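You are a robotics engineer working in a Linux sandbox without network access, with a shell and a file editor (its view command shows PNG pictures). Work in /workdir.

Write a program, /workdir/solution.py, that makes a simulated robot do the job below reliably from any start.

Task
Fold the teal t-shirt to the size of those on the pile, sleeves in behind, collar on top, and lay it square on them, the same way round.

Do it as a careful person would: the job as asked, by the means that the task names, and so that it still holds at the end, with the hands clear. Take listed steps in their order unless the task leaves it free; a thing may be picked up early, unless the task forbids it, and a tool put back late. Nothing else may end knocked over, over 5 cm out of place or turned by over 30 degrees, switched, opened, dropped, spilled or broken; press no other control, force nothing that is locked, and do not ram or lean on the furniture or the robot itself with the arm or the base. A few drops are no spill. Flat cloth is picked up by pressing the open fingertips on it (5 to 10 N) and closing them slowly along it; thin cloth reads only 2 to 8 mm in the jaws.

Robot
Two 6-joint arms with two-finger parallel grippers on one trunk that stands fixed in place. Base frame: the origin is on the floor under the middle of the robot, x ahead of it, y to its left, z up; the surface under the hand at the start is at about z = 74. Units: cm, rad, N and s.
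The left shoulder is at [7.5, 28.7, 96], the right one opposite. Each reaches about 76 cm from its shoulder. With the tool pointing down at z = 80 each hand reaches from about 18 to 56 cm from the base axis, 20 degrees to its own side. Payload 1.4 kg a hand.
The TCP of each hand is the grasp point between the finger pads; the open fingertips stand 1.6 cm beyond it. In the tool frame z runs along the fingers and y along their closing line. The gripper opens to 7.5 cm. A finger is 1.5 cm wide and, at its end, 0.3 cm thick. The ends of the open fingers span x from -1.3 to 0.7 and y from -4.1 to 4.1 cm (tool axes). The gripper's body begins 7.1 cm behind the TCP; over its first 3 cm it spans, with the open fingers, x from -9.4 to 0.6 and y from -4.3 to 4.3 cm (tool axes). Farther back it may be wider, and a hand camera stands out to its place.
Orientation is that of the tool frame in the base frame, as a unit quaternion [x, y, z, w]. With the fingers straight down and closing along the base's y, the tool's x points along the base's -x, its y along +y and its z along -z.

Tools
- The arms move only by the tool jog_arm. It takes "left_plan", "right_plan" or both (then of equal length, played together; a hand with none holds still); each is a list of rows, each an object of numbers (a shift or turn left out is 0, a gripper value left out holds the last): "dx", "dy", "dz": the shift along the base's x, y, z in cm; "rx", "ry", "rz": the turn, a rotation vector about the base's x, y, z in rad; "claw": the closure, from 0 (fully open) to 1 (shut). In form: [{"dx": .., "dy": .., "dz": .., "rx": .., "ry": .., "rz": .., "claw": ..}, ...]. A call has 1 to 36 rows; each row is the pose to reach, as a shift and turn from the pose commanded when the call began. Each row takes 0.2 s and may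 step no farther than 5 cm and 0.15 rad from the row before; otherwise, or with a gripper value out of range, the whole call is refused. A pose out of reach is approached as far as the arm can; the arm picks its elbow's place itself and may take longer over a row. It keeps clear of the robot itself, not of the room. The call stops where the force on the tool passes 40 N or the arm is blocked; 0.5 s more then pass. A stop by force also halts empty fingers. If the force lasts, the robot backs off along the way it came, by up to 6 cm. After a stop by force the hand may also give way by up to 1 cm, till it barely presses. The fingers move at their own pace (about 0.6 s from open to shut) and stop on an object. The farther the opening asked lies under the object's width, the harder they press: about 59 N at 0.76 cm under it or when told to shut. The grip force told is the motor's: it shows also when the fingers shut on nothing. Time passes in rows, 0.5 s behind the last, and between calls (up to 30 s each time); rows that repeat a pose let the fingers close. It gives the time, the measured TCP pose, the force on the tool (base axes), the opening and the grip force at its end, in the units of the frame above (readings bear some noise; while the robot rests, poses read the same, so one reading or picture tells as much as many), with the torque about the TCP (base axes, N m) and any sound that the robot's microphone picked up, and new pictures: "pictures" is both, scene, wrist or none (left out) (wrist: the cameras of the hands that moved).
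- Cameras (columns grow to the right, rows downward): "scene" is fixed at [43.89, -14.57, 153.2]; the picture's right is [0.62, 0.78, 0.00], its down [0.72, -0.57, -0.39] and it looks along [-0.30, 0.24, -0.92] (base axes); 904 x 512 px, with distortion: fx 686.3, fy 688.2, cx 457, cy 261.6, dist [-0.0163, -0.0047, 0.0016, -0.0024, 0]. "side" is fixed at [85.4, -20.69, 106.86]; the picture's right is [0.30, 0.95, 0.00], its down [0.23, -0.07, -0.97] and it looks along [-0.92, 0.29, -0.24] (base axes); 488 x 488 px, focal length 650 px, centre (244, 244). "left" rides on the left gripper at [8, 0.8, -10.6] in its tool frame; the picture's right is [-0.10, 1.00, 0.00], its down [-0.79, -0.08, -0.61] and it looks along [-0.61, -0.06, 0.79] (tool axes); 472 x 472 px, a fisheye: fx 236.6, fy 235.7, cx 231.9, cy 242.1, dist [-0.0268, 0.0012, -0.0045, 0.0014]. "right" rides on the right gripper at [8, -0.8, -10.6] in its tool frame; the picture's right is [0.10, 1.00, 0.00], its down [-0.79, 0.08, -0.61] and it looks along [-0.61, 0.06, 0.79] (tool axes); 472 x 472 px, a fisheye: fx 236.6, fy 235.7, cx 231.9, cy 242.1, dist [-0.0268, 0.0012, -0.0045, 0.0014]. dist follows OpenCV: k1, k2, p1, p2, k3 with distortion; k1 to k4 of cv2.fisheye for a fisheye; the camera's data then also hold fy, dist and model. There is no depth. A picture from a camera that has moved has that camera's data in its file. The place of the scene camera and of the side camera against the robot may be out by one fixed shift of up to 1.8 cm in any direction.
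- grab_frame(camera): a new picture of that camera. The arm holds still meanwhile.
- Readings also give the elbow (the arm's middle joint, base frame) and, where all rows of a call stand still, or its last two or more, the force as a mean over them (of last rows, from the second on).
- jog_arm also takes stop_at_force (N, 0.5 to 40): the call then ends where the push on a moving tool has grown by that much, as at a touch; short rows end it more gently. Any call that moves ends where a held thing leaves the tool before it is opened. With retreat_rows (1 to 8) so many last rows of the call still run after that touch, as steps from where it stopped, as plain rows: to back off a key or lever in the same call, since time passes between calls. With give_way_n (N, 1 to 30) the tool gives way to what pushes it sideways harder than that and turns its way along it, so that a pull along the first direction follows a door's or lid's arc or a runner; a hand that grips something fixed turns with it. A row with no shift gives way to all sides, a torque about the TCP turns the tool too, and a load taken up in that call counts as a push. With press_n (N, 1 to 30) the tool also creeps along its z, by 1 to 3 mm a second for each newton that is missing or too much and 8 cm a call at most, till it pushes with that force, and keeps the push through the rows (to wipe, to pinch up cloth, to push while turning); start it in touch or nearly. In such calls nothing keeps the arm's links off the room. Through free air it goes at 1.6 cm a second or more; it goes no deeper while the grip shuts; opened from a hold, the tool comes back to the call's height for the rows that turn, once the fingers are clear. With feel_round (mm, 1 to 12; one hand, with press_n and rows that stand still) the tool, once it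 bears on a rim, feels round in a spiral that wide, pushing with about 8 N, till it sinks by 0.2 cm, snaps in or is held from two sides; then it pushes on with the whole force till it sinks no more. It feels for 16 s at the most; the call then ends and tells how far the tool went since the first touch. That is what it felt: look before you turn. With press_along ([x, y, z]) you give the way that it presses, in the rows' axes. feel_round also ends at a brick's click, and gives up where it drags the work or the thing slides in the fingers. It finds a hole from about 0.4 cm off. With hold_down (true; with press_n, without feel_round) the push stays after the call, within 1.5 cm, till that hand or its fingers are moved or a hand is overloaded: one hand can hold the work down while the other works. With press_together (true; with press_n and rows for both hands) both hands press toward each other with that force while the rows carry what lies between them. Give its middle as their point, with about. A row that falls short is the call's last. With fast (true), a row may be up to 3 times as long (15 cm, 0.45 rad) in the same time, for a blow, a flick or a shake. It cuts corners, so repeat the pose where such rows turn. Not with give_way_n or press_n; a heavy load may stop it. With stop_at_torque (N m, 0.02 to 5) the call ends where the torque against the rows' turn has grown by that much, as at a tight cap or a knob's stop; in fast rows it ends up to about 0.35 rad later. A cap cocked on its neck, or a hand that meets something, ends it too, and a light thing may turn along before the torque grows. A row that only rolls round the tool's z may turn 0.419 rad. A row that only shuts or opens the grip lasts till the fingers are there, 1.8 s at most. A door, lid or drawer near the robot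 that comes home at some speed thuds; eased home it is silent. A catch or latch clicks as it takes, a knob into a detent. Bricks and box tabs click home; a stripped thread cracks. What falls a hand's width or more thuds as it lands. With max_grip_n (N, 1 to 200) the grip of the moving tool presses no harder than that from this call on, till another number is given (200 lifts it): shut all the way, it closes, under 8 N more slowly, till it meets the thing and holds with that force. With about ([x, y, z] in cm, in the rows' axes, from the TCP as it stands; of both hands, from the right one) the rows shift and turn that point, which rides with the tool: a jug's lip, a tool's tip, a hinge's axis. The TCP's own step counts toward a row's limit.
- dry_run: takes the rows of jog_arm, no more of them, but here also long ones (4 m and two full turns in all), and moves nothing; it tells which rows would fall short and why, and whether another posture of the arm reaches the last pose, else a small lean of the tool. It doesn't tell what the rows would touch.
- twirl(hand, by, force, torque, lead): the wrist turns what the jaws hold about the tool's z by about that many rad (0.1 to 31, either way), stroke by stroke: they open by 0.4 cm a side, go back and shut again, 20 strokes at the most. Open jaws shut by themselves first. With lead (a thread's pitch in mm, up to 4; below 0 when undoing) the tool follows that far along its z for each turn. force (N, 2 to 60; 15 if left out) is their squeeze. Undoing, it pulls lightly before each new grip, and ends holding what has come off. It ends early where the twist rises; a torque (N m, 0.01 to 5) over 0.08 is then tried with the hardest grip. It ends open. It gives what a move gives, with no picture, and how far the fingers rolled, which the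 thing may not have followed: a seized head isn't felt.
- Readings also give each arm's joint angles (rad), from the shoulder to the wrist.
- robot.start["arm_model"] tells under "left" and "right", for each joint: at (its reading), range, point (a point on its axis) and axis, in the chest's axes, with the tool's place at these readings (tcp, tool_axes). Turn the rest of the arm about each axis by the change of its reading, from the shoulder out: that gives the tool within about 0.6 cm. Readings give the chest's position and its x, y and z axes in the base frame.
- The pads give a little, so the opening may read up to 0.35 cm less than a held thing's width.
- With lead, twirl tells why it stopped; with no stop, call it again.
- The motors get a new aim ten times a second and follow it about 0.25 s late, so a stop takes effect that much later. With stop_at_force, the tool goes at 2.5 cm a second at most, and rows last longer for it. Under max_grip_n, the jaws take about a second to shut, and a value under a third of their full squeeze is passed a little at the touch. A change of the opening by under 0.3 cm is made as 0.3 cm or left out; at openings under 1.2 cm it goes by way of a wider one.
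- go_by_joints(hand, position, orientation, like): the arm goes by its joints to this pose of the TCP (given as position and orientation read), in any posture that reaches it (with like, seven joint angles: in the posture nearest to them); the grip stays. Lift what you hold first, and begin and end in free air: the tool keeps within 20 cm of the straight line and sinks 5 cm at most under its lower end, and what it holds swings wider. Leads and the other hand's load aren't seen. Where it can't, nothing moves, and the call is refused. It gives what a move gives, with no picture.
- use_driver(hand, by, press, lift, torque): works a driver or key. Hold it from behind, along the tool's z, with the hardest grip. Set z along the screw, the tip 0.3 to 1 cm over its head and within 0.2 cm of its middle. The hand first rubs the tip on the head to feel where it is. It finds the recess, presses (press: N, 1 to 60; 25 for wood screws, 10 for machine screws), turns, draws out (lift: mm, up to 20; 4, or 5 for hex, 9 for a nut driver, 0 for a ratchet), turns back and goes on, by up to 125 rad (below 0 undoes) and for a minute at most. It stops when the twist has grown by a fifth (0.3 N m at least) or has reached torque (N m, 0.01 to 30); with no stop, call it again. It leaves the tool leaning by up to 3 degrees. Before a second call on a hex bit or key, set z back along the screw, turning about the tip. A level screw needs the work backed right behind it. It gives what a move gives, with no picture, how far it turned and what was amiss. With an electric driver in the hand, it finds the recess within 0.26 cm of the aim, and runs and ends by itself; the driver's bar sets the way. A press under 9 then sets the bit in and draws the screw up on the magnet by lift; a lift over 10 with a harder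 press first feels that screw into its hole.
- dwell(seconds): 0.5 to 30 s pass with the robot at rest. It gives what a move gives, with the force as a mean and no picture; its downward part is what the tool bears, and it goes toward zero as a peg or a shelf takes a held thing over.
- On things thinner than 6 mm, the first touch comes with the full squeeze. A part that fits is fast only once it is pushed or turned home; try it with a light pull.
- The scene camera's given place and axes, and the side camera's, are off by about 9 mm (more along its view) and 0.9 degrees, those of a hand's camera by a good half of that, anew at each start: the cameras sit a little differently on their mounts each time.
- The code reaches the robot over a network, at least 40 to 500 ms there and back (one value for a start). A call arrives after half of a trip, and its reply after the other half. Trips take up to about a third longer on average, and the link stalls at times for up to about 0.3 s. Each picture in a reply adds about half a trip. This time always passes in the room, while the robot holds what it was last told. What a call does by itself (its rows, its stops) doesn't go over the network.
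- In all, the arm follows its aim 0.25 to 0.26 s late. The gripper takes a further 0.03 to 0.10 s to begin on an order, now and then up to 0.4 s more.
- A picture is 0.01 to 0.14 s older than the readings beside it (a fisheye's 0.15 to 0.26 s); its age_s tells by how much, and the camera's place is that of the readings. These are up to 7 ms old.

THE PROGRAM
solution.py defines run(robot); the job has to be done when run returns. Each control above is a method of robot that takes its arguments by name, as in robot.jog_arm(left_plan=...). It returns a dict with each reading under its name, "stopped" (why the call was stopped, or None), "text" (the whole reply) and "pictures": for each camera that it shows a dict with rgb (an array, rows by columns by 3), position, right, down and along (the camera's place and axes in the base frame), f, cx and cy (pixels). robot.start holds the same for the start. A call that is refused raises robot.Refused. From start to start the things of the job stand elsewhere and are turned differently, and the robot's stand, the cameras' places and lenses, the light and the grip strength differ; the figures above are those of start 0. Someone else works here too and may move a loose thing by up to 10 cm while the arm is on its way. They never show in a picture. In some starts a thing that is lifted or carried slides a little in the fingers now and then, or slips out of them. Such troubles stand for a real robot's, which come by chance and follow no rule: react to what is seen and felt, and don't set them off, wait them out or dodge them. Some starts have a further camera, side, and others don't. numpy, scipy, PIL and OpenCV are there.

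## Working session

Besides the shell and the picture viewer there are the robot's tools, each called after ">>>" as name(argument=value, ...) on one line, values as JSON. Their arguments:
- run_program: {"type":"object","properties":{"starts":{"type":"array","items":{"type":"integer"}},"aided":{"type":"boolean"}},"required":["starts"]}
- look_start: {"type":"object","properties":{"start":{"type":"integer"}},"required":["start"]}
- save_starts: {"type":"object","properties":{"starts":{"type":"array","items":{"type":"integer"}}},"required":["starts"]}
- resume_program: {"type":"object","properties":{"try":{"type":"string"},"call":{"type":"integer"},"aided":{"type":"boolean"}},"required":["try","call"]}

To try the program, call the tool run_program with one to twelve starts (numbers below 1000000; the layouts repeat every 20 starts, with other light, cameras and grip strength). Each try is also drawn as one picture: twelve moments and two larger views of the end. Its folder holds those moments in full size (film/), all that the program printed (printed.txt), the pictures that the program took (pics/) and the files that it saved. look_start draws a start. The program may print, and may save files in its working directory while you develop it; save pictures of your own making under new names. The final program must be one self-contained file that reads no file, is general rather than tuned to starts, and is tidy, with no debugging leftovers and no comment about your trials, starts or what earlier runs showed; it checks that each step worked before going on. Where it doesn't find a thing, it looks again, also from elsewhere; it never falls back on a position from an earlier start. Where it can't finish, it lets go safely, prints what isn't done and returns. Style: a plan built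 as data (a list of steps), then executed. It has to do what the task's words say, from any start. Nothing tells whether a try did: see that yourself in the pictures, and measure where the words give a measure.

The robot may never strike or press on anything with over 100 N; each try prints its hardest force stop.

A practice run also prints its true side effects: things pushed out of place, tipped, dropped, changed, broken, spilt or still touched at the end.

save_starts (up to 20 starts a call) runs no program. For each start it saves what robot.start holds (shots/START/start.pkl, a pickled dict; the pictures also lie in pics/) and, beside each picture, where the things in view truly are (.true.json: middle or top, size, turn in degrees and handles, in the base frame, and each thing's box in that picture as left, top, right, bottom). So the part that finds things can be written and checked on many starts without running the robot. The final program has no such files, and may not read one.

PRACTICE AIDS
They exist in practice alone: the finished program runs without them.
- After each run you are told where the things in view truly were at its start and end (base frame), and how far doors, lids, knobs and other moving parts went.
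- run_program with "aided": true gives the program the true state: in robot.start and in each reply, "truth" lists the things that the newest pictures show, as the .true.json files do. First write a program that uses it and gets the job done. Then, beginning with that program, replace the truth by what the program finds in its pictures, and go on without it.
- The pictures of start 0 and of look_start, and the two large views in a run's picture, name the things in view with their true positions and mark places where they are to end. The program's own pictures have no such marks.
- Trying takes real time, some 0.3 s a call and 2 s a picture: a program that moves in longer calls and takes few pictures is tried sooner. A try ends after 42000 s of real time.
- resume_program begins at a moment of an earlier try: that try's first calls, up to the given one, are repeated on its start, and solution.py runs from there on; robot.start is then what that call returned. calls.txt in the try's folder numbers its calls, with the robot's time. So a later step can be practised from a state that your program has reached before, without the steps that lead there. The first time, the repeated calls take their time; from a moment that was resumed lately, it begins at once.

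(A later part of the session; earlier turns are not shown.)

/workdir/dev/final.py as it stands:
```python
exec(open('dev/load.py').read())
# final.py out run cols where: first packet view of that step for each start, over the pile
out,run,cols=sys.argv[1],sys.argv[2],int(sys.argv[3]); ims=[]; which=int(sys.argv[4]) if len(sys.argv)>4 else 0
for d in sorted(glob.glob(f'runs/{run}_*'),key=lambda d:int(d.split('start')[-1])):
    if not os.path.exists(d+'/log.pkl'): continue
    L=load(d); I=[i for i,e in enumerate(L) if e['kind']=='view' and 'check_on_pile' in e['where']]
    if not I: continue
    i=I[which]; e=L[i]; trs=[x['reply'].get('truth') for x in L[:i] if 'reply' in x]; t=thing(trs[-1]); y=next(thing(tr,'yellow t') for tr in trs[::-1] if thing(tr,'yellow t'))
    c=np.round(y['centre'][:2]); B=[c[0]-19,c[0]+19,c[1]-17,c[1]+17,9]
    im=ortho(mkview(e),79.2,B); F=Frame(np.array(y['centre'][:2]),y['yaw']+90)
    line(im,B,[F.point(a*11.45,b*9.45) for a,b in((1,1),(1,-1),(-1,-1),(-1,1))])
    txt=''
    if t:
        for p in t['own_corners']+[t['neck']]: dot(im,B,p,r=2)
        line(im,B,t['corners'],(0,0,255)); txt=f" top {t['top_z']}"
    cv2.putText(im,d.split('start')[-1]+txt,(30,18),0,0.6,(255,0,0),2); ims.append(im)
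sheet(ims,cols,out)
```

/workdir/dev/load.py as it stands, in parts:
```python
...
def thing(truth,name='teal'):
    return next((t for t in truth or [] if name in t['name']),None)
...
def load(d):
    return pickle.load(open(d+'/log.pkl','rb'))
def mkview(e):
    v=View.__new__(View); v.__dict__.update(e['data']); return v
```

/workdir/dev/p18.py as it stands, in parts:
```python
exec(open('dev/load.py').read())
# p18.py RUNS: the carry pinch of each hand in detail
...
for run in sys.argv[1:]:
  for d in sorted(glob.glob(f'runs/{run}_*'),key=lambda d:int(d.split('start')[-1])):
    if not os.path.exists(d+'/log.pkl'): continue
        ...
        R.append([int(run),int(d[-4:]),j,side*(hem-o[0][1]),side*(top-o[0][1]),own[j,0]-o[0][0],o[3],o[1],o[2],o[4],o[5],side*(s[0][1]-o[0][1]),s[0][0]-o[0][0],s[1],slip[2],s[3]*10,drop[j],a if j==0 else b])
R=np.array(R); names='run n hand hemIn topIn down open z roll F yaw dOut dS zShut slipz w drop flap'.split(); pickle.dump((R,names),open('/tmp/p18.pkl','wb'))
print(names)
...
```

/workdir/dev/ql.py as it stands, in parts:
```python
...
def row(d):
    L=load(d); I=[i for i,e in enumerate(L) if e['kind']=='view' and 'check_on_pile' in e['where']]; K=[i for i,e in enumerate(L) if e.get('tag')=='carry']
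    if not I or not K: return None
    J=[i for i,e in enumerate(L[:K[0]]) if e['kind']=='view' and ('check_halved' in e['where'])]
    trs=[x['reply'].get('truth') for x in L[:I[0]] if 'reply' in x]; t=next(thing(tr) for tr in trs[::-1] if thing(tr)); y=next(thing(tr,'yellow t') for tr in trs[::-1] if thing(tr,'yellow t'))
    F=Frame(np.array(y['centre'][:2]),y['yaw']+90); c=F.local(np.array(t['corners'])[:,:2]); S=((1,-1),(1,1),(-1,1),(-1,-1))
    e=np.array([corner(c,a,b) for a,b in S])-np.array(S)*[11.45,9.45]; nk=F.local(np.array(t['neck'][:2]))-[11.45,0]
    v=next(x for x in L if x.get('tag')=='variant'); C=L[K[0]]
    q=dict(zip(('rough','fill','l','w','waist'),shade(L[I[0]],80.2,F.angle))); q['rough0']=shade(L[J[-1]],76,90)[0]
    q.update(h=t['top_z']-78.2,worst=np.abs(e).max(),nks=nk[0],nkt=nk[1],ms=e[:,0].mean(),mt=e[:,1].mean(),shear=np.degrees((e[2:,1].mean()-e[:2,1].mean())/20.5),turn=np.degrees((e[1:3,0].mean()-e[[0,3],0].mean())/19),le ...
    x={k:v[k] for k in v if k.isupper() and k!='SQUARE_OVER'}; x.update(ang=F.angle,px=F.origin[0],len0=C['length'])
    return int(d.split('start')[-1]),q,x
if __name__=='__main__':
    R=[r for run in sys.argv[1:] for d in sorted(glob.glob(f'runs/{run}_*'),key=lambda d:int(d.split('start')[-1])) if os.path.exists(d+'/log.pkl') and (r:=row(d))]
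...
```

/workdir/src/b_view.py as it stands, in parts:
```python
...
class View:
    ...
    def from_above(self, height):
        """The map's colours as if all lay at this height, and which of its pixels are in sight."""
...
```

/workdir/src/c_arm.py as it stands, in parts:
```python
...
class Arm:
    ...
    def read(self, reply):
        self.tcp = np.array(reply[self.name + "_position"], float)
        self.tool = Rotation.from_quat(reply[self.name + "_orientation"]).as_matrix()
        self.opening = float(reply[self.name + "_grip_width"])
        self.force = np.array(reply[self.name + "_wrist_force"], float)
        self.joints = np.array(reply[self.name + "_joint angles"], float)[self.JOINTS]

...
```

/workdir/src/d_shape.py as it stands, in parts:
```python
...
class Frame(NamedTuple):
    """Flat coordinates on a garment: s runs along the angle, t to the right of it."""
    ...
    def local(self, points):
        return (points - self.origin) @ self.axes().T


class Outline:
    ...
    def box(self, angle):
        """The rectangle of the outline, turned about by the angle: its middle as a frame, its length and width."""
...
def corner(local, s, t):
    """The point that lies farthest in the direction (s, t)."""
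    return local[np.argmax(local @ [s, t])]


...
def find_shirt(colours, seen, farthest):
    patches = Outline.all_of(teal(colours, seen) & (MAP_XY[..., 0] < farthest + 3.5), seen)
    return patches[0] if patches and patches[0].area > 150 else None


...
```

>>> run_program(starts=[6721,6742,6763,6787,6808,6832,6853,6878,6896,6919,6934,6951], aided=true)

```text
start 6721: the program ran to its end; ended at 138 s after 68 calls; force stops 0; side effects: none; picture: runs/038_start6721/film.png
truly, at the start (base frame, cm): teal t-shirt middle [35.4, 1.2, 75.2], its own corners (two of the hem, then the upper outer ends) [[38.2, 19.5, 75.1], [34.6, 15.7, 74.2], [48.2, 9.2, 74.9], [39.3, -7.7, 74.6]], the middle of its top edge [41.2, -15.5, 74.2], 47% lying open; folded yellow t-shirt middle [37.7, -45.8, 77.1], turned -79.0 degrees; folded white t-shirt middle [37.7, -44.8, 75.0], turned -81.0 degrees
truly, at the end (base frame, cm): teal t-shirt middle [36.4, -43.5, 79.6], its own corners (two of the hem, then the upper outer ends) [[42.0, -37.6, 79.7], [43.0, -47.9, 79.0], [39.3, -43.1, 78.6], [37.8, -44.2, 79.7]], the middle of its top edge [48.1, -43.0, 78.3], 30% lying open; folded yellow t-shirt middle [37.4, -44.5, 77.1], turned -86.0 degrees; folded white t-shirt middle [37.4, -44.1, 75.0], turned -88.0 degrees
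The shirt lies folded on the pile.

start 6742: the program ran to its end; ended at 149 s after 68 calls; force stops 0; side effects: none; picture: runs/038_start6742/film.png
truly, at the start (base frame, cm): teal t-shirt middle [46.5, -1.5, 75.2], its own corners (two of the hem, then the upper outer ends) [[50.9, 16.5, 75.1], [46.9, 13.0, 74.2], [59.9, 5.4, 74.8], [49.7, -10.7, 74.6]], the middle of its top edge [50.9, -18.7, 74.2], 47% lying open; folded yellow t-shirt middle [42.2, -40.6, 77.1], turned -84.0 degrees; folded white t-shirt middle [42.2, -39.9, 75.0], turned -87.0 degrees
truly, at the end (base frame, cm): teal t-shirt middle [41.9, -38.4, 79.6], its own corners (two of the hem, then the upper outer ends) [[47.7, -34.6, 79.4], [47.8, -42.4, 79.0], [46.7, -36.2, 79.7], [42.5, -37.1, 80.3]], the middle of its top edge [54.0, -38.7, 78.3], 31% lying open; folded yellow t-shirt middle [42.4, -38.9, 77.1], turned -87.0 degrees; folded white t-shirt middle [42.5, -38.6, 75.0], turned -87.0 degrees
The shirt lies folded on the pile.

start 6763: the program ran to its end; ended at 171 s after 76 calls; force stops 0; side effects: none; picture: runs/038_start6763/film.png
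truly, at the start (base frame, cm): teal t-shirt middle [42.8, 2.5, 75.2], its own corners (two of the hem, then the upper outer ends) [[45.0, 20.9, 75.1], [41.5, 16.9, 74.2], [55.3, 11.0, 74.8], [47.0, -6.3, 74.6]], the middle of its top edge [49.2, -14.0, 74.2], 46% lying open; folded yellow t-shirt middle [48.0, -37.9, 77.1], turned -122.0 degrees; folded white t-shirt middle [47.8, -37.1, 75.0], turned -124.0 degrees
truly, at the end (base frame, cm): teal t-shirt middle [47.4, -37.3, 79.5], its own corners (two of the hem, then the upper outer ends) [[55.1, -34.9, 79.2], [51.0, -41.1, 79.1], [53.1, -37.7, 78.9], [49.2, -38.4, 79.2]], the middle of its top edge [58.6, -42.0, 78.3], 31% lying open; folded yellow t-shirt middle [48.3, -36.9, 77.1], turned -116.0 degrees; folded white t-shirt middle [48.1, -36.0, 75.0], turned -119.0 degrees; wooden cruet stand middle [73.6, -34.0, 75.3], turned 90.0 degrees
The shirt lies folded on the pile.

start 6787: the program ran to its end; ended at 165 s after 75 calls; force stops 0; side effects: none; picture: runs/038_start6787/film.png
truly, at the start (base frame, cm): teal t-shirt middle [30.7, -2.2, 75.2], its own corners (two of the hem, then the upper outer ends) [[36.2, 15.5, 75.1], [32.0, 12.2, 74.2], [44.5, 3.9, 74.9], [33.3, -11.6, 74.6]], the middle of its top edge [34.0, -19.6, 74.2], 47% lying open; folded yellow t-shirt middle [32.5, -40.8, 77.1], turned -71.0 degrees; folded white t-shirt middle [32.3, -40.3, 75.0], turned -74.0 degrees
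truly, at the end (base frame, cm): teal t-shirt middle [31.6, -40.2, 79.7], its own corners (two of the hem, then the upper outer ends) [[36.5, -34.3, 78.9], [37.0, -42.0, 78.9], [35.6, -46.4, 80.5], [33.8, -40.3, 79.2]], the middle of its top edge [43.0, -37.0, 78.3], 30% lying open; folded yellow t-shirt middle [32.4, -39.8, 77.1], turned -75.0 degrees; folded white t-shirt middle [32.3, -39.5, 75.0], turned -76.0 degrees; bread basket middle [69.0, 34.0, 76.0], turned 90.0 degrees
The shirt lies folded on the pile.

start 6808: the program ran to its end; ended at 137 s after 68 calls; force stops 0; side effects: none; picture: runs/038_start6808/film.png
truly, at the start (base frame, cm): teal t-shirt middle [42.7, -8.5, 75.2], its own corners (two of the hem, then the upper outer ends) [[49.6, 8.7, 75.1], [45.2, 5.8, 74.2], [57.0, -3.6, 74.8], [44.5, -18.1, 74.6]], the middle of its top edge [44.6, -26.1, 74.2], 47% lying open; folded yellow t-shirt middle [38.4, -49.8, 77.1], turned -105.0 degrees; folded white t-shirt middle [38.2, -49.6, 75.0], turned -107.0 degrees
truly, at the end (base frame, cm): teal t-shirt middle [38.2, -46.7, 79.5], its own corners (two of the hem, then the upper outer ends) [[45.8, -44.6, 79.3], [42.5, -54.2, 78.9], [43.2, -43.2, 80.0], [40.4, -48.3, 79.3]], the middle of its top edge [49.7, -50.6, 78.2], 29% lying open; folded yellow t-shirt middle [38.2, -47.7, 77.1], turned -109.0 degrees; folded white t-shirt middle [38.1, -47.5, 75.0], turned -108.0 degrees
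The shirt lies folded on the pile.

start 6832: the program ran to its end; ended at 169 s after 81 calls; force stops 0; side effects: none; picture: runs/038_start6832/film.png
truly, at the start (base frame, cm): teal t-shirt middle [30.5, -2.2, 75.2], its own corners (two of the hem, then the upper outer ends) [[37.9, 14.8, 75.1], [33.4, 12.0, 74.2], [44.9, 2.4, 74.9], [32.0, -11.8, 74.6]], the middle of its top edge [31.9, -19.9, 74.2], 47% lying open; folded yellow t-shirt middle [38.1, -39.6, 77.1], turned -104.0 degrees; folded white t-shirt middle [38.0, -39.4, 75.0], turned -106.0 degrees; wooden cruet stand middle [68.6, -39.0, 75.3], turned 90.0 degrees
truly, at the end (base frame, cm): teal t-shirt middle [37.9, -38.5, 79.5], its own corners (two of the hem, then the upper outer ends) [[45.8, -36.5, 79.1], [40.3, -45.7, 80.1], [41.6, -37.4, 78.9], [40.0, -39.0, 79.2]], the middle of its top edge [49.3, -42.1, 78.3], 31% lying open; folded yellow t-shirt middle [38.7, -38.7, 77.1], turned -109.0 degrees; folded white t-shirt middle [38.5, -38.6, 75.0], turned -110.0 degrees
The shirt lies folded on the pile.

start 6853: the program ran to its end; ended at 137 s after 68 calls; force stops 0; side effects: none; picture: runs/038_start6853/film.png
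truly, at the start (base frame, cm): teal t-shirt middle [47.9, -3.9, 75.2], its own corners (two of the hem, then the upper outer ends) [[57.4, 12.0, 75.1], [52.6, 9.8, 74.2], [62.8, -1.2, 74.9], [48.2, -13.7, 74.6]], the middle of its top edge [47.0, -21.6, 74.2], 47% lying open; folded yellow t-shirt middle [45.6, -40.3, 77.1], turned -91.0 degrees; folded white t-shirt middle [45.4, -40.1, 75.0], turned -93.0 degrees
truly, at the end (base frame, cm): teal t-shirt middle [44.7, -38.8, 79.5], its own corners (two of the hem, then the upper outer ends) [[49.4, -34.0, 79.4], [50.3, -42.8, 79.1], [49.4, -34.8, 78.9], [47.5, -40.3, 79.2]], the middle of its top edge [57.1, -39.0, 78.3], 30% lying open; folded yellow t-shirt middle [45.7, -39.0, 77.1], turned -88.0 degrees; folded white t-shirt middle [45.9, -38.6, 75.0], turned -88.0 degrees
The shirt lies folded on the pile.

start 6878: the program ran to its end; ended at 159 s after 69 calls; force stops 0; side effects: none; picture: runs/038_start6878/film.png
truly, at the start (base frame, cm): teal t-shirt middle [46.9, 3.5, 75.2], its own corners (two of the hem, then the upper outer ends) [[50.9, 21.6, 75.1], [47.0, 18.0, 74.2], [60.2, 10.7, 74.8], [50.2, -5.7, 74.6]], the middle of its top edge [51.6, -13.6, 74.2], 47% lying open; folded yellow t-shirt middle [41.9, -34.5, 77.1], turned -84.0 degrees; folded white t-shirt middle [41.9, -33.8, 75.0], turned -86.0 degrees
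truly, at the end (base frame, cm): teal t-shirt middle [40.5, -34.2, 79.8], its own corners (two of the hem, then the upper outer ends) [[45.5, -29.4, 79.4], [45.4, -36.3, 79.1], [44.6, -29.7, 79.9], [43.0, -35.4, 79.3]], the middle of its top edge [52.0, -32.9, 78.3], 27% lying open; folded yellow t-shirt middle [41.6, -33.6, 77.1], turned -84.0 degrees; folded white t-shirt middle [41.7, -33.3, 75.0], turned -85.0 degrees
Not done: lay the shirt square on the pile (it is not square).

start 6896: the program ran to its end; ended at 147 s after 75 calls; force stops 0; side effects: none; picture: runs/038_start6896/film.png
truly, at the start (base frame, cm): teal t-shirt middle [31.4, 3.2, 75.2], its own corners (two of the hem, then the upper outer ends) [[38.2, 20.4, 75.1], [33.8, 17.5, 74.2], [45.7, 8.2, 74.8], [33.2, -6.4, 74.6]], the middle of its top edge [33.4, -14.4, 74.2], 47% lying open; folded yellow t-shirt middle [38.2, -41.2, 77.1], turned -76.0 degrees; folded white t-shirt middle [38.0, -40.3, 75.0], turned -78.0 degrees
truly, at the end (base frame, cm): teal t-shirt middle [37.2, -38.4, 79.6], its own corners (two of the hem, then the upper outer ends) [[43.2, -31.2, 79.6], [43.4, -41.9, 79.1], [40.7, -43.5, 79.2], [39.4, -37.3, 78.7]], the middle of its top edge [49.0, -35.5, 78.2], 29% lying open; folded yellow t-shirt middle [37.8, -39.3, 77.1], turned -77.0 degrees; folded white t-shirt middle [37.8, -38.7, 75.0], turned -79.0 degrees; bread basket middle [69.0, 34.0, 76.0], turned 90.0 degrees; wooden cruet stand middle [63.6, -34.0, 75.3], turned 90.0 degrees
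The shirt lies folded on the pile.

start 6919: the program ran to its end; ended at 149 s after 73 calls; force stops 0; side effects: none; picture: runs/038_start6919/film.png
truly, at the start (base frame, cm): teal t-shirt middle [36.5, 5.4, 75.2], its own corners (two of the hem, then the upper outer ends) [[45.9, 21.4, 75.1], [41.1, 19.2, 74.2], [51.4, 8.2, 74.8], [36.9, -4.4, 74.6]], the middle of its top edge [35.7, -12.3, 74.2], 47% lying open; folded yellow t-shirt middle [40.2, -39.7, 77.1], turned -112.0 degrees; folded white t-shirt middle [40.0, -38.9, 75.0], turned -114.0 degrees
truly, at the end (base frame, cm): teal t-shirt middle [40.2, -38.8, 79.7], its own corners (two of the hem, then the upper outer ends) [[48.7, -36.1, 79.0], [43.1, -44.6, 79.6], [43.5, -38.3, 78.6], [42.0, -36.9, 78.9]], the middle of its top edge [51.1, -43.2, 78.3], 31% lying open; folded yellow t-shirt middle [40.8, -38.0, 77.1], turned -111.0 degrees; folded white t-shirt middle [40.5, -37.7, 75.0], turned -114.0 degrees; wooden cruet stand middle [68.6, -34.0, 75.3], turned 90.0 degrees
The shirt lies folded on the pile.

start 6934: the program ran to its end; ended at 161 s after 70 calls; force stops 0; side effects: none; picture: runs/038_start6934/film.png
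truly, at the start (base frame, cm): teal t-shirt middle [31.9, 2.0, 75.2], its own corners (two of the hem, then the upper outer ends) [[37.0, 19.8, 75.1], [33.0, 16.5, 74.2], [45.6, 8.4, 74.8], [34.6, -7.4, 74.6]], the middle of its top edge [35.5, -15.3, 74.2], 47% lying open; folded yellow t-shirt middle [42.6, -34.2, 77.1], turned -68.0 degrees; folded white t-shirt middle [42.4, -33.8, 75.0], turned -71.0 degrees
truly, at the end (base frame, cm): teal t-shirt middle [41.7, -34.3, 79.6], its own corners (two of the hem, then the upper outer ends) [[45.1, -27.1, 79.1], [47.2, -37.5, 79.1], [44.9, -31.7, 79.5], [44.4, -34.1, 79.7]], the middle of its top edge [53.4, -29.4, 78.2], 32% lying open; folded yellow t-shirt middle [42.3, -33.6, 77.1], turned -71.0 degrees; folded white t-shirt middle [42.3, -33.5, 75.0], turned -72.0 degrees; wooden cruet stand middle [68.6, -29.0, 75.3], turned 90.0 degrees
Not done: lay the shirt square on the pile (it does not cover the pile).

start 6951: the program ran to its end; ended at 167 s after 82 calls; force stops 0; side effects: none; picture: runs/038_start6951/film.png
truly, at the start (base frame, cm): teal t-shirt middle [36.6, -11.9, 75.2], its own corners (two of the hem, then the upper outer ends) [[40.3, 6.3, 75.1], [36.5, 2.6, 74.2], [49.8, -4.5, 74.9], [40.1, -21.0, 74.6]], the middle of its top edge [41.6, -28.9, 74.2], 47% lying open; folded yellow t-shirt middle [50.4, -49.9, 77.1], turned -87.0 degrees; folded white t-shirt middle [50.5, -49.5, 75.0], turned -89.0 degrees
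truly, at the end (base frame, cm): teal t-shirt middle [49.6, -48.0, 79.4], its own corners (two of the hem, then the upper outer ends) [[55.7, -42.4, 79.1], [56.0, -50.8, 79.0], [55.4, -46.4, 78.8], [51.3, -49.7, 79.5]], the middle of its top edge [61.5, -47.8, 78.3], 30% lying open; folded yellow t-shirt middle [50.3, -47.9, 77.1], turned -87.0 degrees; folded white t-shirt middle [51.4, -47.7, 75.0], turned -89.0 degrees
The shirt lies folded on the pile.
```

```bash
cd /workdir; python dev/final.py view/g.jpg 038 4; python dev/ql.py 038; python dev/p18.py 038 | cut -c1-200;  python dev/p19.py 038; for d in runs/038_*; do echo ${d: -4} $(grep -c "# halved" $d/log.txt) $(python - <<E
import re
t=open('$d/log.txt').read(); print(re.findall(r"# chosen \{'choice': (\[[^\n]*-1[4-7][^\n]*)",t)[-1:], re.findall(r"# held (.*)",t)[-1], re.findall(r"# placed.*'overhang'(.*)",t))
E
); done
```

```text
      rough  fill     l     w waist rough     h worst   nks   nkt    ms    mt shear  turn   len    wf    LR |   ang    px  len0
6721    3.4  0.93  20.8  19.8   2.5   3.0   3.9   1.9  -0.8  -0.8  -0.2  -1.0   0.1   1.1  20.3  19.5  -0.9 |   7.0  36.0  22.3
6742    4.4  0.94  21.0  19.2   2.1   3.9   4.2   1.9   0.1   0.1   0.5  -0.7   1.1   2.0  20.1  20.2  -1.6 |  17.0  40.4  23.1
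6763    2.8  0.93  21.2  19.7   2.3   3.9   4.3   2.2  -0.1   0.1   0.2   0.3   2.6   4.4  20.3  20.6  -1.5 |  31.0  49.1  23.1
6787    4.2  0.95  20.8  19.1   2.2   3.7   4.9   1.9  -0.5   0.1   0.4  -0.3   1.4   0.6  20.4  19.3  -1.2 |   3.0  31.5  23.4
6808    4.5  0.94  20.8  18.7   2.1   4.2   4.0   2.5   0.4  -1.2   0.4  -1.3   3.3  -1.6  20.2  19.4  -2.0 |  12.0  39.2  22.7
6832    2.7  0.95  20.8  19.9   1.8   4.0   4.4   1.6  -0.4  -0.4   0.2  -0.2   1.8  -0.4  20.2  20.5   0.5 |   7.0  39.5  22.8
6853    2.9  0.95  21.5  19.4   1.8   3.2   4.5   1.9  -0.2   0.1  -0.1  -0.1   2.0   1.3  20.1  19.9  -1.0 |  21.0  43.6  23.5
6878    8.5  0.88  20.9  18.4   4.0   3.2   5.0   3.6  -1.1   0.4   0.1  -0.1   0.1  -4.5  18.5  19.6  -2.1 |  16.0  41.0  23.7
6896    5.7  0.91  20.9  18.4   2.3   3.0   4.5   4.3   0.3  -1.3   0.8  -1.4   3.2  -6.0  19.8  19.2  -3.6 |   6.0  36.3  23.2
6919    3.6  0.90  20.7  20.3   3.4   3.2   4.6   3.9  -0.0   1.0   1.0   0.4   0.2  -2.1  19.2  20.0  -2.8 |  19.0  41.2  23.2
6934    3.8  0.95  21.7  19.9   1.9   3.1   4.7   1.6   0.4  -0.4   0.1   0.0   4.2   2.3  20.9  20.5  -1.1 |  21.0  40.4  23.7
6951    1.8  0.97  20.9  19.3   0.3   4.4   3.9   1.4  -0.5   0.4   0.1  -0.2   0.3  -0.8  21.0  19.5  -1.0 |  24.0  46.1  22.9
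mean    4.0   0.9  21.0  19.3   2.2   3.6   4.4   2.4  -0.2  -0.2   0.3  -0.4   1.7  -0.3  20.1  19.9  -1.5
sd      1.7   0.0   0.3   0.6   0.9   0.5   0.3   0.9   0.5   0.6   0.3   0.6   1.3   2.8   0.6   0.5   1.0
ang                 0.5                                       0.5         0.6         0.5         0.5      
px                  0.4                                       0.4         0.5                     0.5      
len0    0.4         0.5              -0.4   0.9               0.4         0.5                              
['run', 'n', 'hand', 'hemIn', 'topIn', 'down', 'open', 'z', 'roll', 'F', 'yaw', 'dOut', 'dS', 'zShut', 'slipz', 'w', 'drop', 'flap']
left 12 
 [  2.2   2.4   2.    7.4   0.4   0.1  10.8 -19.3  -1.1  -0.1   0.5  -0.6   8.9  -0.7   4.7] 
 [0.4 0.4 0.7 0.3 0.1 0.3 1.4 0.4 0.2 0.3 0.2 0.3 2.6 0.5 0.4]
  corr w {'hemIn': 0.1, 'topIn': 0.4, 'down': -0.1, 'open': 0.5, 'z': -0.1, 'roll': -0.2, 'F': -0.1, 'yaw': -0.0, 'dOut': -0.1, 'dS': 0.2, 'zShut': 0.0, 'slipz': 0.4, 'w': 1.0, 'drop': 0.2, 'flap': 0.
right 12 
 [ 1.4  2.6  1.3  6.4  0.7  4.8  9.3 15.1 -1.5  0.4  0.8  0.2  8.8  1.   5.1] 
 [0.8 0.7 0.5 0.9 0.1 0.3 0.6 0.6 0.5 0.3 0.1 0.3 1.4 0.6 0.9]
  corr w {'hemIn': 0.7, 'topIn': 0.7, 'down': -0.1, 'open': 0.9, 'z': 0.1, 'roll': -0.4, 'F': 0.4, 'yaw': -0.3, 'dOut': -0.4, 'dS': 0.1, 'zShut': -0.2, 'slipz': -0.2, 'w': 1.0, 'drop': 0.1, 'flap': 0.
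n est_err planned hand drift count open flap slipx doubt dangle down hemskew
6721  -0.0   2.5  -0.2  -0.6  16.0   6.9   4.6   0.4   1.2  -1.3   1.6  -0.2
6742   0.4   2.1  -0.1   0.5  15.0   7.5   4.9   0.6   0.4  -1.4   2.1  -0.5
6763  -0.3   2.8  -0.2   0.2  16.0   7.5   5.0   0.1   0.3  -2.4   1.5  -1.3
6787   0.8   1.7  -0.3   0.9  16.0   7.5   4.3   0.4   0.7  -5.7   2.5  -1.3
6808  -0.4   2.9  -0.2  -0.2  16.0   7.5   5.6   0.1   0.7  -2.0   1.9  -0.2
6832   0.2   2.3  -0.1  -0.5  16.0   7.5   4.5   0.6   0.5  -0.6   2.5  -2.1
6853  -0.5   3.0  -0.3   0.4  16.0   7.5   5.2  -0.5   0.2  -2.6   0.9   0.9
6878   0.6   1.9  -0.0  -0.5  16.0   7.5   4.1   0.4   0.5   6.0   2.2  -1.3
6896   0.1   2.4  -0.1   0.0  16.0   7.5   4.3   0.2   0.8  -1.2   2.9  -1.4
6919   0.6   1.9  -0.0   0.7  16.0   7.5   4.5   0.4   0.5   2.0   3.2  -1.8
6934   0.7   1.8  -0.1  -0.5  18.0   7.5   4.1   0.6   0.1  -3.9   1.6  -1.2
6951  -0.4   2.9  -0.1   0.1  16.0   6.7   4.7   0.4   0.9  -1.8   2.7  -1.1
[ 0.2  2.3 -0.1  0.  16.1  7.4  4.7  0.3  0.6 -1.2  2.1 -1. ] [0.5 0.5 0.1 0.5 0.6 0.3 0.4 0.3 0.3 2.8 0.6 0.8]
[ 1.  -1.   0.3  0.1  0.3  0.4 -0.8  0.7 -0.2  0.1  0.4 -0.6]
6721 1 ['[0, 0, -82, 29, 0.4, [-160, 28], [-15, 24]]}'] {'widths': {'left': 0.64, 'right': 0.96}} [": [[0.5, 1.54], [-0.97, -0.57]], 'size': [-0.73, 0.82], 'fill': 0.93, 'bare': np.uint64(0)}"]
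6742 1 ['[0, 0, -82, 29, 0.4, [-160, 28], [-15, 24]]}'] {'widths': {'left': 0.88, 'right': 1.04}} [": [[0.32, 0.51], [-0.52, 0.08]], 'size': [-0.36, 0.3], 'fill': 0.94, 'bare': np.uint64(0)}"]
6763 1 ['[0, 0, -82, 29, 0.4, [-160, 28], [-15, 24]]}'] {'widths': {'left': 0.82, 'right': 0.78}} [": [[0.39, 0.29], [-0.57, 1.72]], 'size': [0.04, 0.84], 'fill': 0.93, 'bare': np.uint64(0)}"]
6787 2 ['[0, 0, -82, 29, 0.4, [-160, 28], [-15, 24]]}'] {'widths': {'left': 0.72, 'right': 1.2}} [": [[0.42, 0.2], [-1.12, -0.09]], 'size': [-0.83, -0.09], 'fill': 0.95, 'bare': np.uint64(0)}"]
6808 1 ['[0, 0, -82, 29, 0.4, [-160, 28], [-15, 24]]}'] {'widths': {'left': 1.63, 'right': 0.67}} [": [[-0.03, 0.76], [-0.78, -0.71]], 'size': [-0.66, -0.55], 'fill': 0.94, 'bare': np.uint64(0)}"]
6832 2 ['[0, 0, -82, 29, 0.4, [-160, 28], [-15, 24]]}'] {'widths': {'left': 0.69, 'right': 0.87}} [": [[-0.21, 0.58], [-0.9, 0.45]], 'size': [-1.16, 0.9], 'fill': 0.95, 'bare': np.uint64(0)}"]
6853 1 ['[0, 0, -82, 29, 0.4, [-160, 28], [-15, 24]]}'] {'widths': {'left': 0.85, 'right': 0.78}} [": [[0.87, 0.46], [-0.77, 0.28]], 'size': [0.01, 0.41], 'fill': 0.94, 'bare': np.uint64(0)}"]
6878 1 ['[0, 0, -82, 29, 0.4, [-160, 28], [-15, 24]]}'] {'widths': {'left': 1.02, 'right': 0.78}} [": [[-0.04, -0.34], [-0.96, -0.39]], 'size': [-1.07, -1.01], 'fill': 0.89, 'bare': np.uint64(0)}"]
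6896 2 ['[0, 0, -82, 29, 0.4, [-160, 28], [-15, 24]]}'] {'widths': {'left': 1.13, 'right': 0.84}} [": [[0.12, 0.72], [-0.96, -1.06]], 'size': [-0.84, -0.71], 'fill': 0.91, 'bare': np.uint64(0)}"]
6919 1 ['[0, 0, -82, 29, 0.4, [-160, 28], [-15, 24]]}'] {'widths': {'left': 0.81, 'right': 0.99}} [": [[-0.01, 0.16], [-0.71, 1.34]], 'size': [-0.62, 1.07], 'fill': 0.9, 'bare': np.uint64(0)}"]
6934 1 ['[0, 0, -82, 29, 0.4, [-160, 28], [-15, 24]]}'] {'widths': {'left': 0.83, 'right': 0.92}} [": [[0.79, 0.43], [-0.38, 1.26]], 'size': [0.49, 0.89], 'fill': 0.95, 'bare': np.uint64(23)}"]
6951 2 ['[0, 0, -82, 29, 0.4, [-160, 28], [-15, 24]]}'] {'widths': {'left': 0.64, 'right': 0.72}} [": [[0.2, 0.38], [-0.63, 0.21]], 'size': [-0.51, 0.55], 'fill': 0.97, 'bare': np.uint64(0)}"]
```

View /workdir/view/g.jpg

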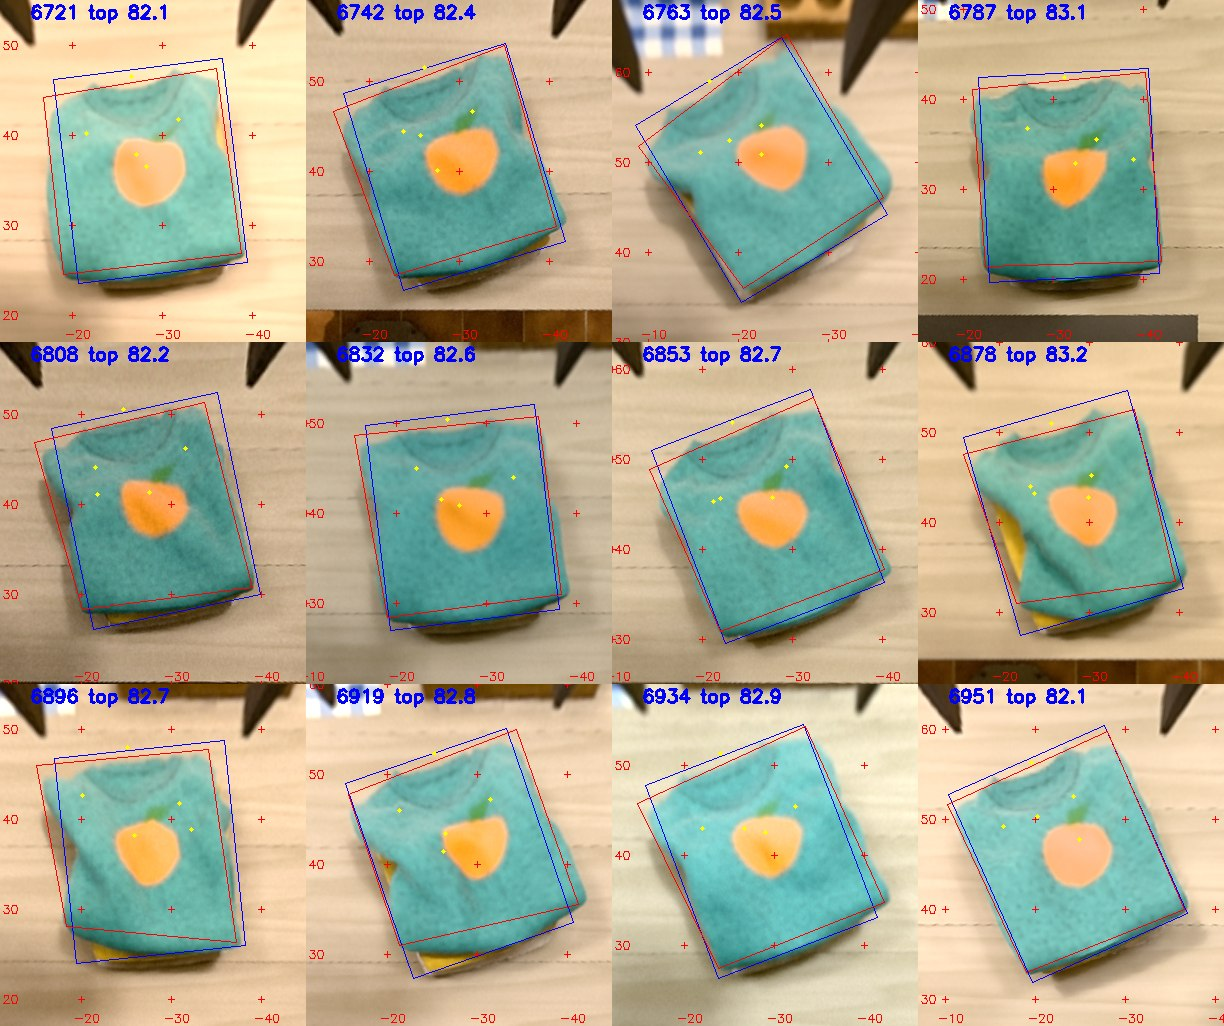

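```bash
cd /workdir; cat > dev/p20.py <<'E'
exec(open('dev/load.py').read())
exec(open('dev/ql.py').read().split("if __name__")[0].split('\n',1)[1])
import subprocess; subprocess.run(['python','dev/p18.py',*sys.argv[1:]],capture_output=True); P,names=pickle.load(open('/tmp/p18.pkl','rb'))
R=[]
for run in sys.argv[1:]:
  for d in sorted(glob.glob(f'runs/{run}_*')):
    r=row(d)
    if not r: continue
    n,q,x=r; L=load(d); ic=next(i for i,e in enumerate(L) if e.get('tag')=='carry'); c=L[ic]; box=Frame(np.array(c['box'][0]),c['box'][1])
    v=[e for e in L[:ic] if e['kind']=='view' and 'check_halved' in e['where']][-1]; o=find_shirt(*mkview(v).from_above(75.5),99); loc=box.local(o.points)
    sp=np.array(c['spots']['left']); sr=np.array(c['spots']['right'])
    edge=lambda s,side: np.median(loc[(np.abs(loc[:,0]-s)<1.5)&(side*loc[:,1]>5),1])
    a,b=[P[(P[:,1]==n)&(P[:,2]==j)][0] for j in (0,1)]
    t=next(thing(x['reply'].get('truth')) for x in L[:ic][::-1] if 'reply' in x and thing(x['reply'].get('truth'))); ct=box.local(np.array(t['corners'])[:,:2])
    R.append([n,sp[1]-edge(sp[0]-1,-1),a[6],a[3],a[4],a[5],a[15],edge(sr[0]-1,1)-sr[1],b[6],b[15],sr[1]-sp[1],sp[0]-corner(ct,-1,-1)[0],sr[0]-corner(ct,-1,1)[0],box.angle-90,x['ang'],q['rough'],q['waist'],q['LR'],q['fill']*100,q['worst'],a[16]])
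R=np.array(R); N='n inL opL hemIn topIn down wL inR opR wR span hangL hangR boxang ang rough waist LR fill worst drop'.split(); print(' '.join('%5s'%k[:5] for k in N))
for r in R[np.argsort(R[:,1]+R[:,2]/2)]: print('%5d'%r[0],' '.join('%5.1f'%v for v in r[1:]))
R=R[R[:,-1]<4]; C=np.corrcoef(R.T)
for j in range(15,20): print('%5s'%N[j],' '.join('%5.1f'%v for v in C[j,1:15]))
E
python dev/p20.py 037 038
```

```text
    n   inL   opL hemIn topIn  down    wL   inR   opR    wR  span hangL hangR boxan   ang rough waist    LR  fill worst  drop
 6569   2.6   6.3   2.4   2.1   2.9   8.3   2.7   6.2   9.1  14.6  14.6  15.0   0.0  23.0   3.9   2.0  -1.7  95.8   1.9  -0.2
 6951   2.5   6.7   2.8   2.1   2.6   6.4   2.3   5.4   7.2  14.0  14.1  14.9  -2.0  24.0   1.8   0.3  -1.0  96.9   1.4   0.2
 6480   2.7   6.5   2.3   1.7   2.4   9.0   3.2   7.2   9.0  13.3  14.6  14.9  -2.0  23.0   2.3   1.2  -0.9  96.0   1.6  -0.7
 6721   2.5   6.9   2.4   1.7   1.3   6.4   3.1   7.0   9.6  13.7  15.3  15.5  -2.0   7.0   3.4   2.5  -0.9  92.8   1.9  -1.0
 6590   2.7   6.6   1.9   1.3   2.2   6.9   2.6   6.0   8.2  14.6  14.3  15.0   1.0  21.0   2.5   1.3  -1.3  94.6   1.8  -0.7
 6546   2.7   6.6   2.3   1.7   2.3   8.5   2.4   5.6   7.8  15.4  14.3  15.0   0.0  20.0   2.4   0.9  -0.4  95.9   1.6  -0.8
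 6637   2.8   6.9   1.6   1.8   1.1   7.0   3.6   7.5  10.0  13.7  15.2  14.8  -4.0  12.0   3.1   2.7  -0.4  93.2   1.7  -0.4
 6615   2.9   7.0   2.5   2.3   3.2   7.4   2.2   5.1   8.5  14.8  14.0  14.9  -3.0   8.0   2.7   0.7  -2.0  95.6   2.7  -1.3
 6651   3.0   7.1   2.4   1.9   2.3   7.3   2.0   4.8   9.2  15.5  14.4  14.3  -3.0  23.0   2.5   1.0  -0.1  94.7   2.3  -0.7
 6934   3.0   7.5   1.6   2.5   1.5   8.3   3.1   6.9   9.2  14.6  14.9  15.1  -4.0  21.0   3.8   1.9  -1.1  95.0   1.6  -0.2
 6853   3.0   7.4   2.8   1.7   0.8   8.5   3.0   6.7   7.8  14.1  14.3  14.4  -5.0  21.0   2.9   1.8  -1.0  94.5   1.9  -1.4
 6719   3.1   7.5   2.2   1.9   2.6   8.6   3.7   7.5  10.1  14.3  14.2  14.2   3.0  20.0   3.7   1.6  -0.5  94.8   2.1  -1.5
 6525   3.1   7.5   2.5   2.4   1.6   7.5   3.1   7.0   8.4  13.6  14.4  14.6  -2.0  -2.0   3.9   2.0  -0.1  93.6   2.4  -0.6
 6787   3.1   7.4   1.4   2.3   2.5   7.2   3.4   7.5  12.0  13.8  14.3  14.5  -5.0   3.0   4.2   2.2  -1.2  95.2   1.9  -1.4
 6763   3.2   7.5   2.6   2.2   1.3   8.2   2.6   6.1   7.8  14.3  15.1  15.1  -2.0  31.0   2.8   2.3  -1.5  93.0   2.2  -0.8
 6696   3.2   7.5   1.2   2.0   2.6   7.1   2.2   5.3   8.4  14.0  13.6  15.5   0.0   5.0  22.2   6.7   4.0  87.0   2.7  15.0
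 6674   3.3   7.5   1.9   2.4   1.8  10.6   1.9   4.6   6.8  14.6  14.2  14.1   0.0  20.0   3.7   1.4  -1.8  94.7   2.6  -0.5
 6742   3.3   7.5   2.1   2.5   1.8   8.8   4.2   7.5  10.4  13.0  14.2  14.4  -3.0  17.0   4.4   2.1  -1.6  94.2   1.9  -0.7
 6808   3.5   7.5   2.7   2.5   1.7  16.3   2.0   4.7   6.7  13.9  14.9  15.2  -2.0  12.0   4.5   2.1  -2.0  94.3   2.5  -0.2
 6504   3.5   7.5   1.9   2.3   2.5   8.7   2.7   6.2   7.6  14.8  14.5  14.5  -1.0   3.0   2.9   1.8   0.5  94.3   2.9  -0.6
 6832   3.6   7.5   2.2   2.6   2.3   6.9   2.8   6.4   8.7  13.8  14.8  14.0   0.0   7.0   2.7   1.8   0.5  95.2   1.6  -1.2
 6919   3.6   7.5   1.9   3.0   3.2   8.1   3.4   7.5   9.9  14.0  13.1  14.3   0.0  19.0   3.6   3.4  -2.8  90.0   3.9  -0.5
 6896   3.7   7.5   2.3   2.8   2.8  11.3   2.8   6.5   8.4  13.7  14.4  14.8   0.0   6.0   5.7   2.3  -3.6  91.0   4.3  -0.6
 6878   3.9   7.5   1.8   3.1   1.8  10.2   2.3   5.3   7.8  13.1  13.7  13.8   6.0  16.0   8.5   4.0  -2.1  88.2   3.6  -1.0
rough   0.6   0.4  -0.3   0.7  -0.1   0.5   0.0  -0.0   0.0  -0.5  -0.3  -0.4   0.5  -0.2
waist   0.6   0.4  -0.4   0.5  -0.2   0.2   0.3   0.4   0.3  -0.6  -0.1  -0.2   0.3  -0.2
   LR  -0.3  -0.1   0.0  -0.4  -0.3  -0.5   0.1   0.1   0.1   0.3   0.4  -0.1  -0.2  -0.1
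 fill  -0.7  -0.4   0.3  -0.6   0.1  -0.2  -0.1  -0.1  -0.0   0.4   0.3   0.3  -0.5   0.2
worst   0.7   0.4  -0.1   0.7   0.3   0.4  -0.1  -0.1  -0.1  -0.1  -0.5  -0.3   0.4  -0.3
```

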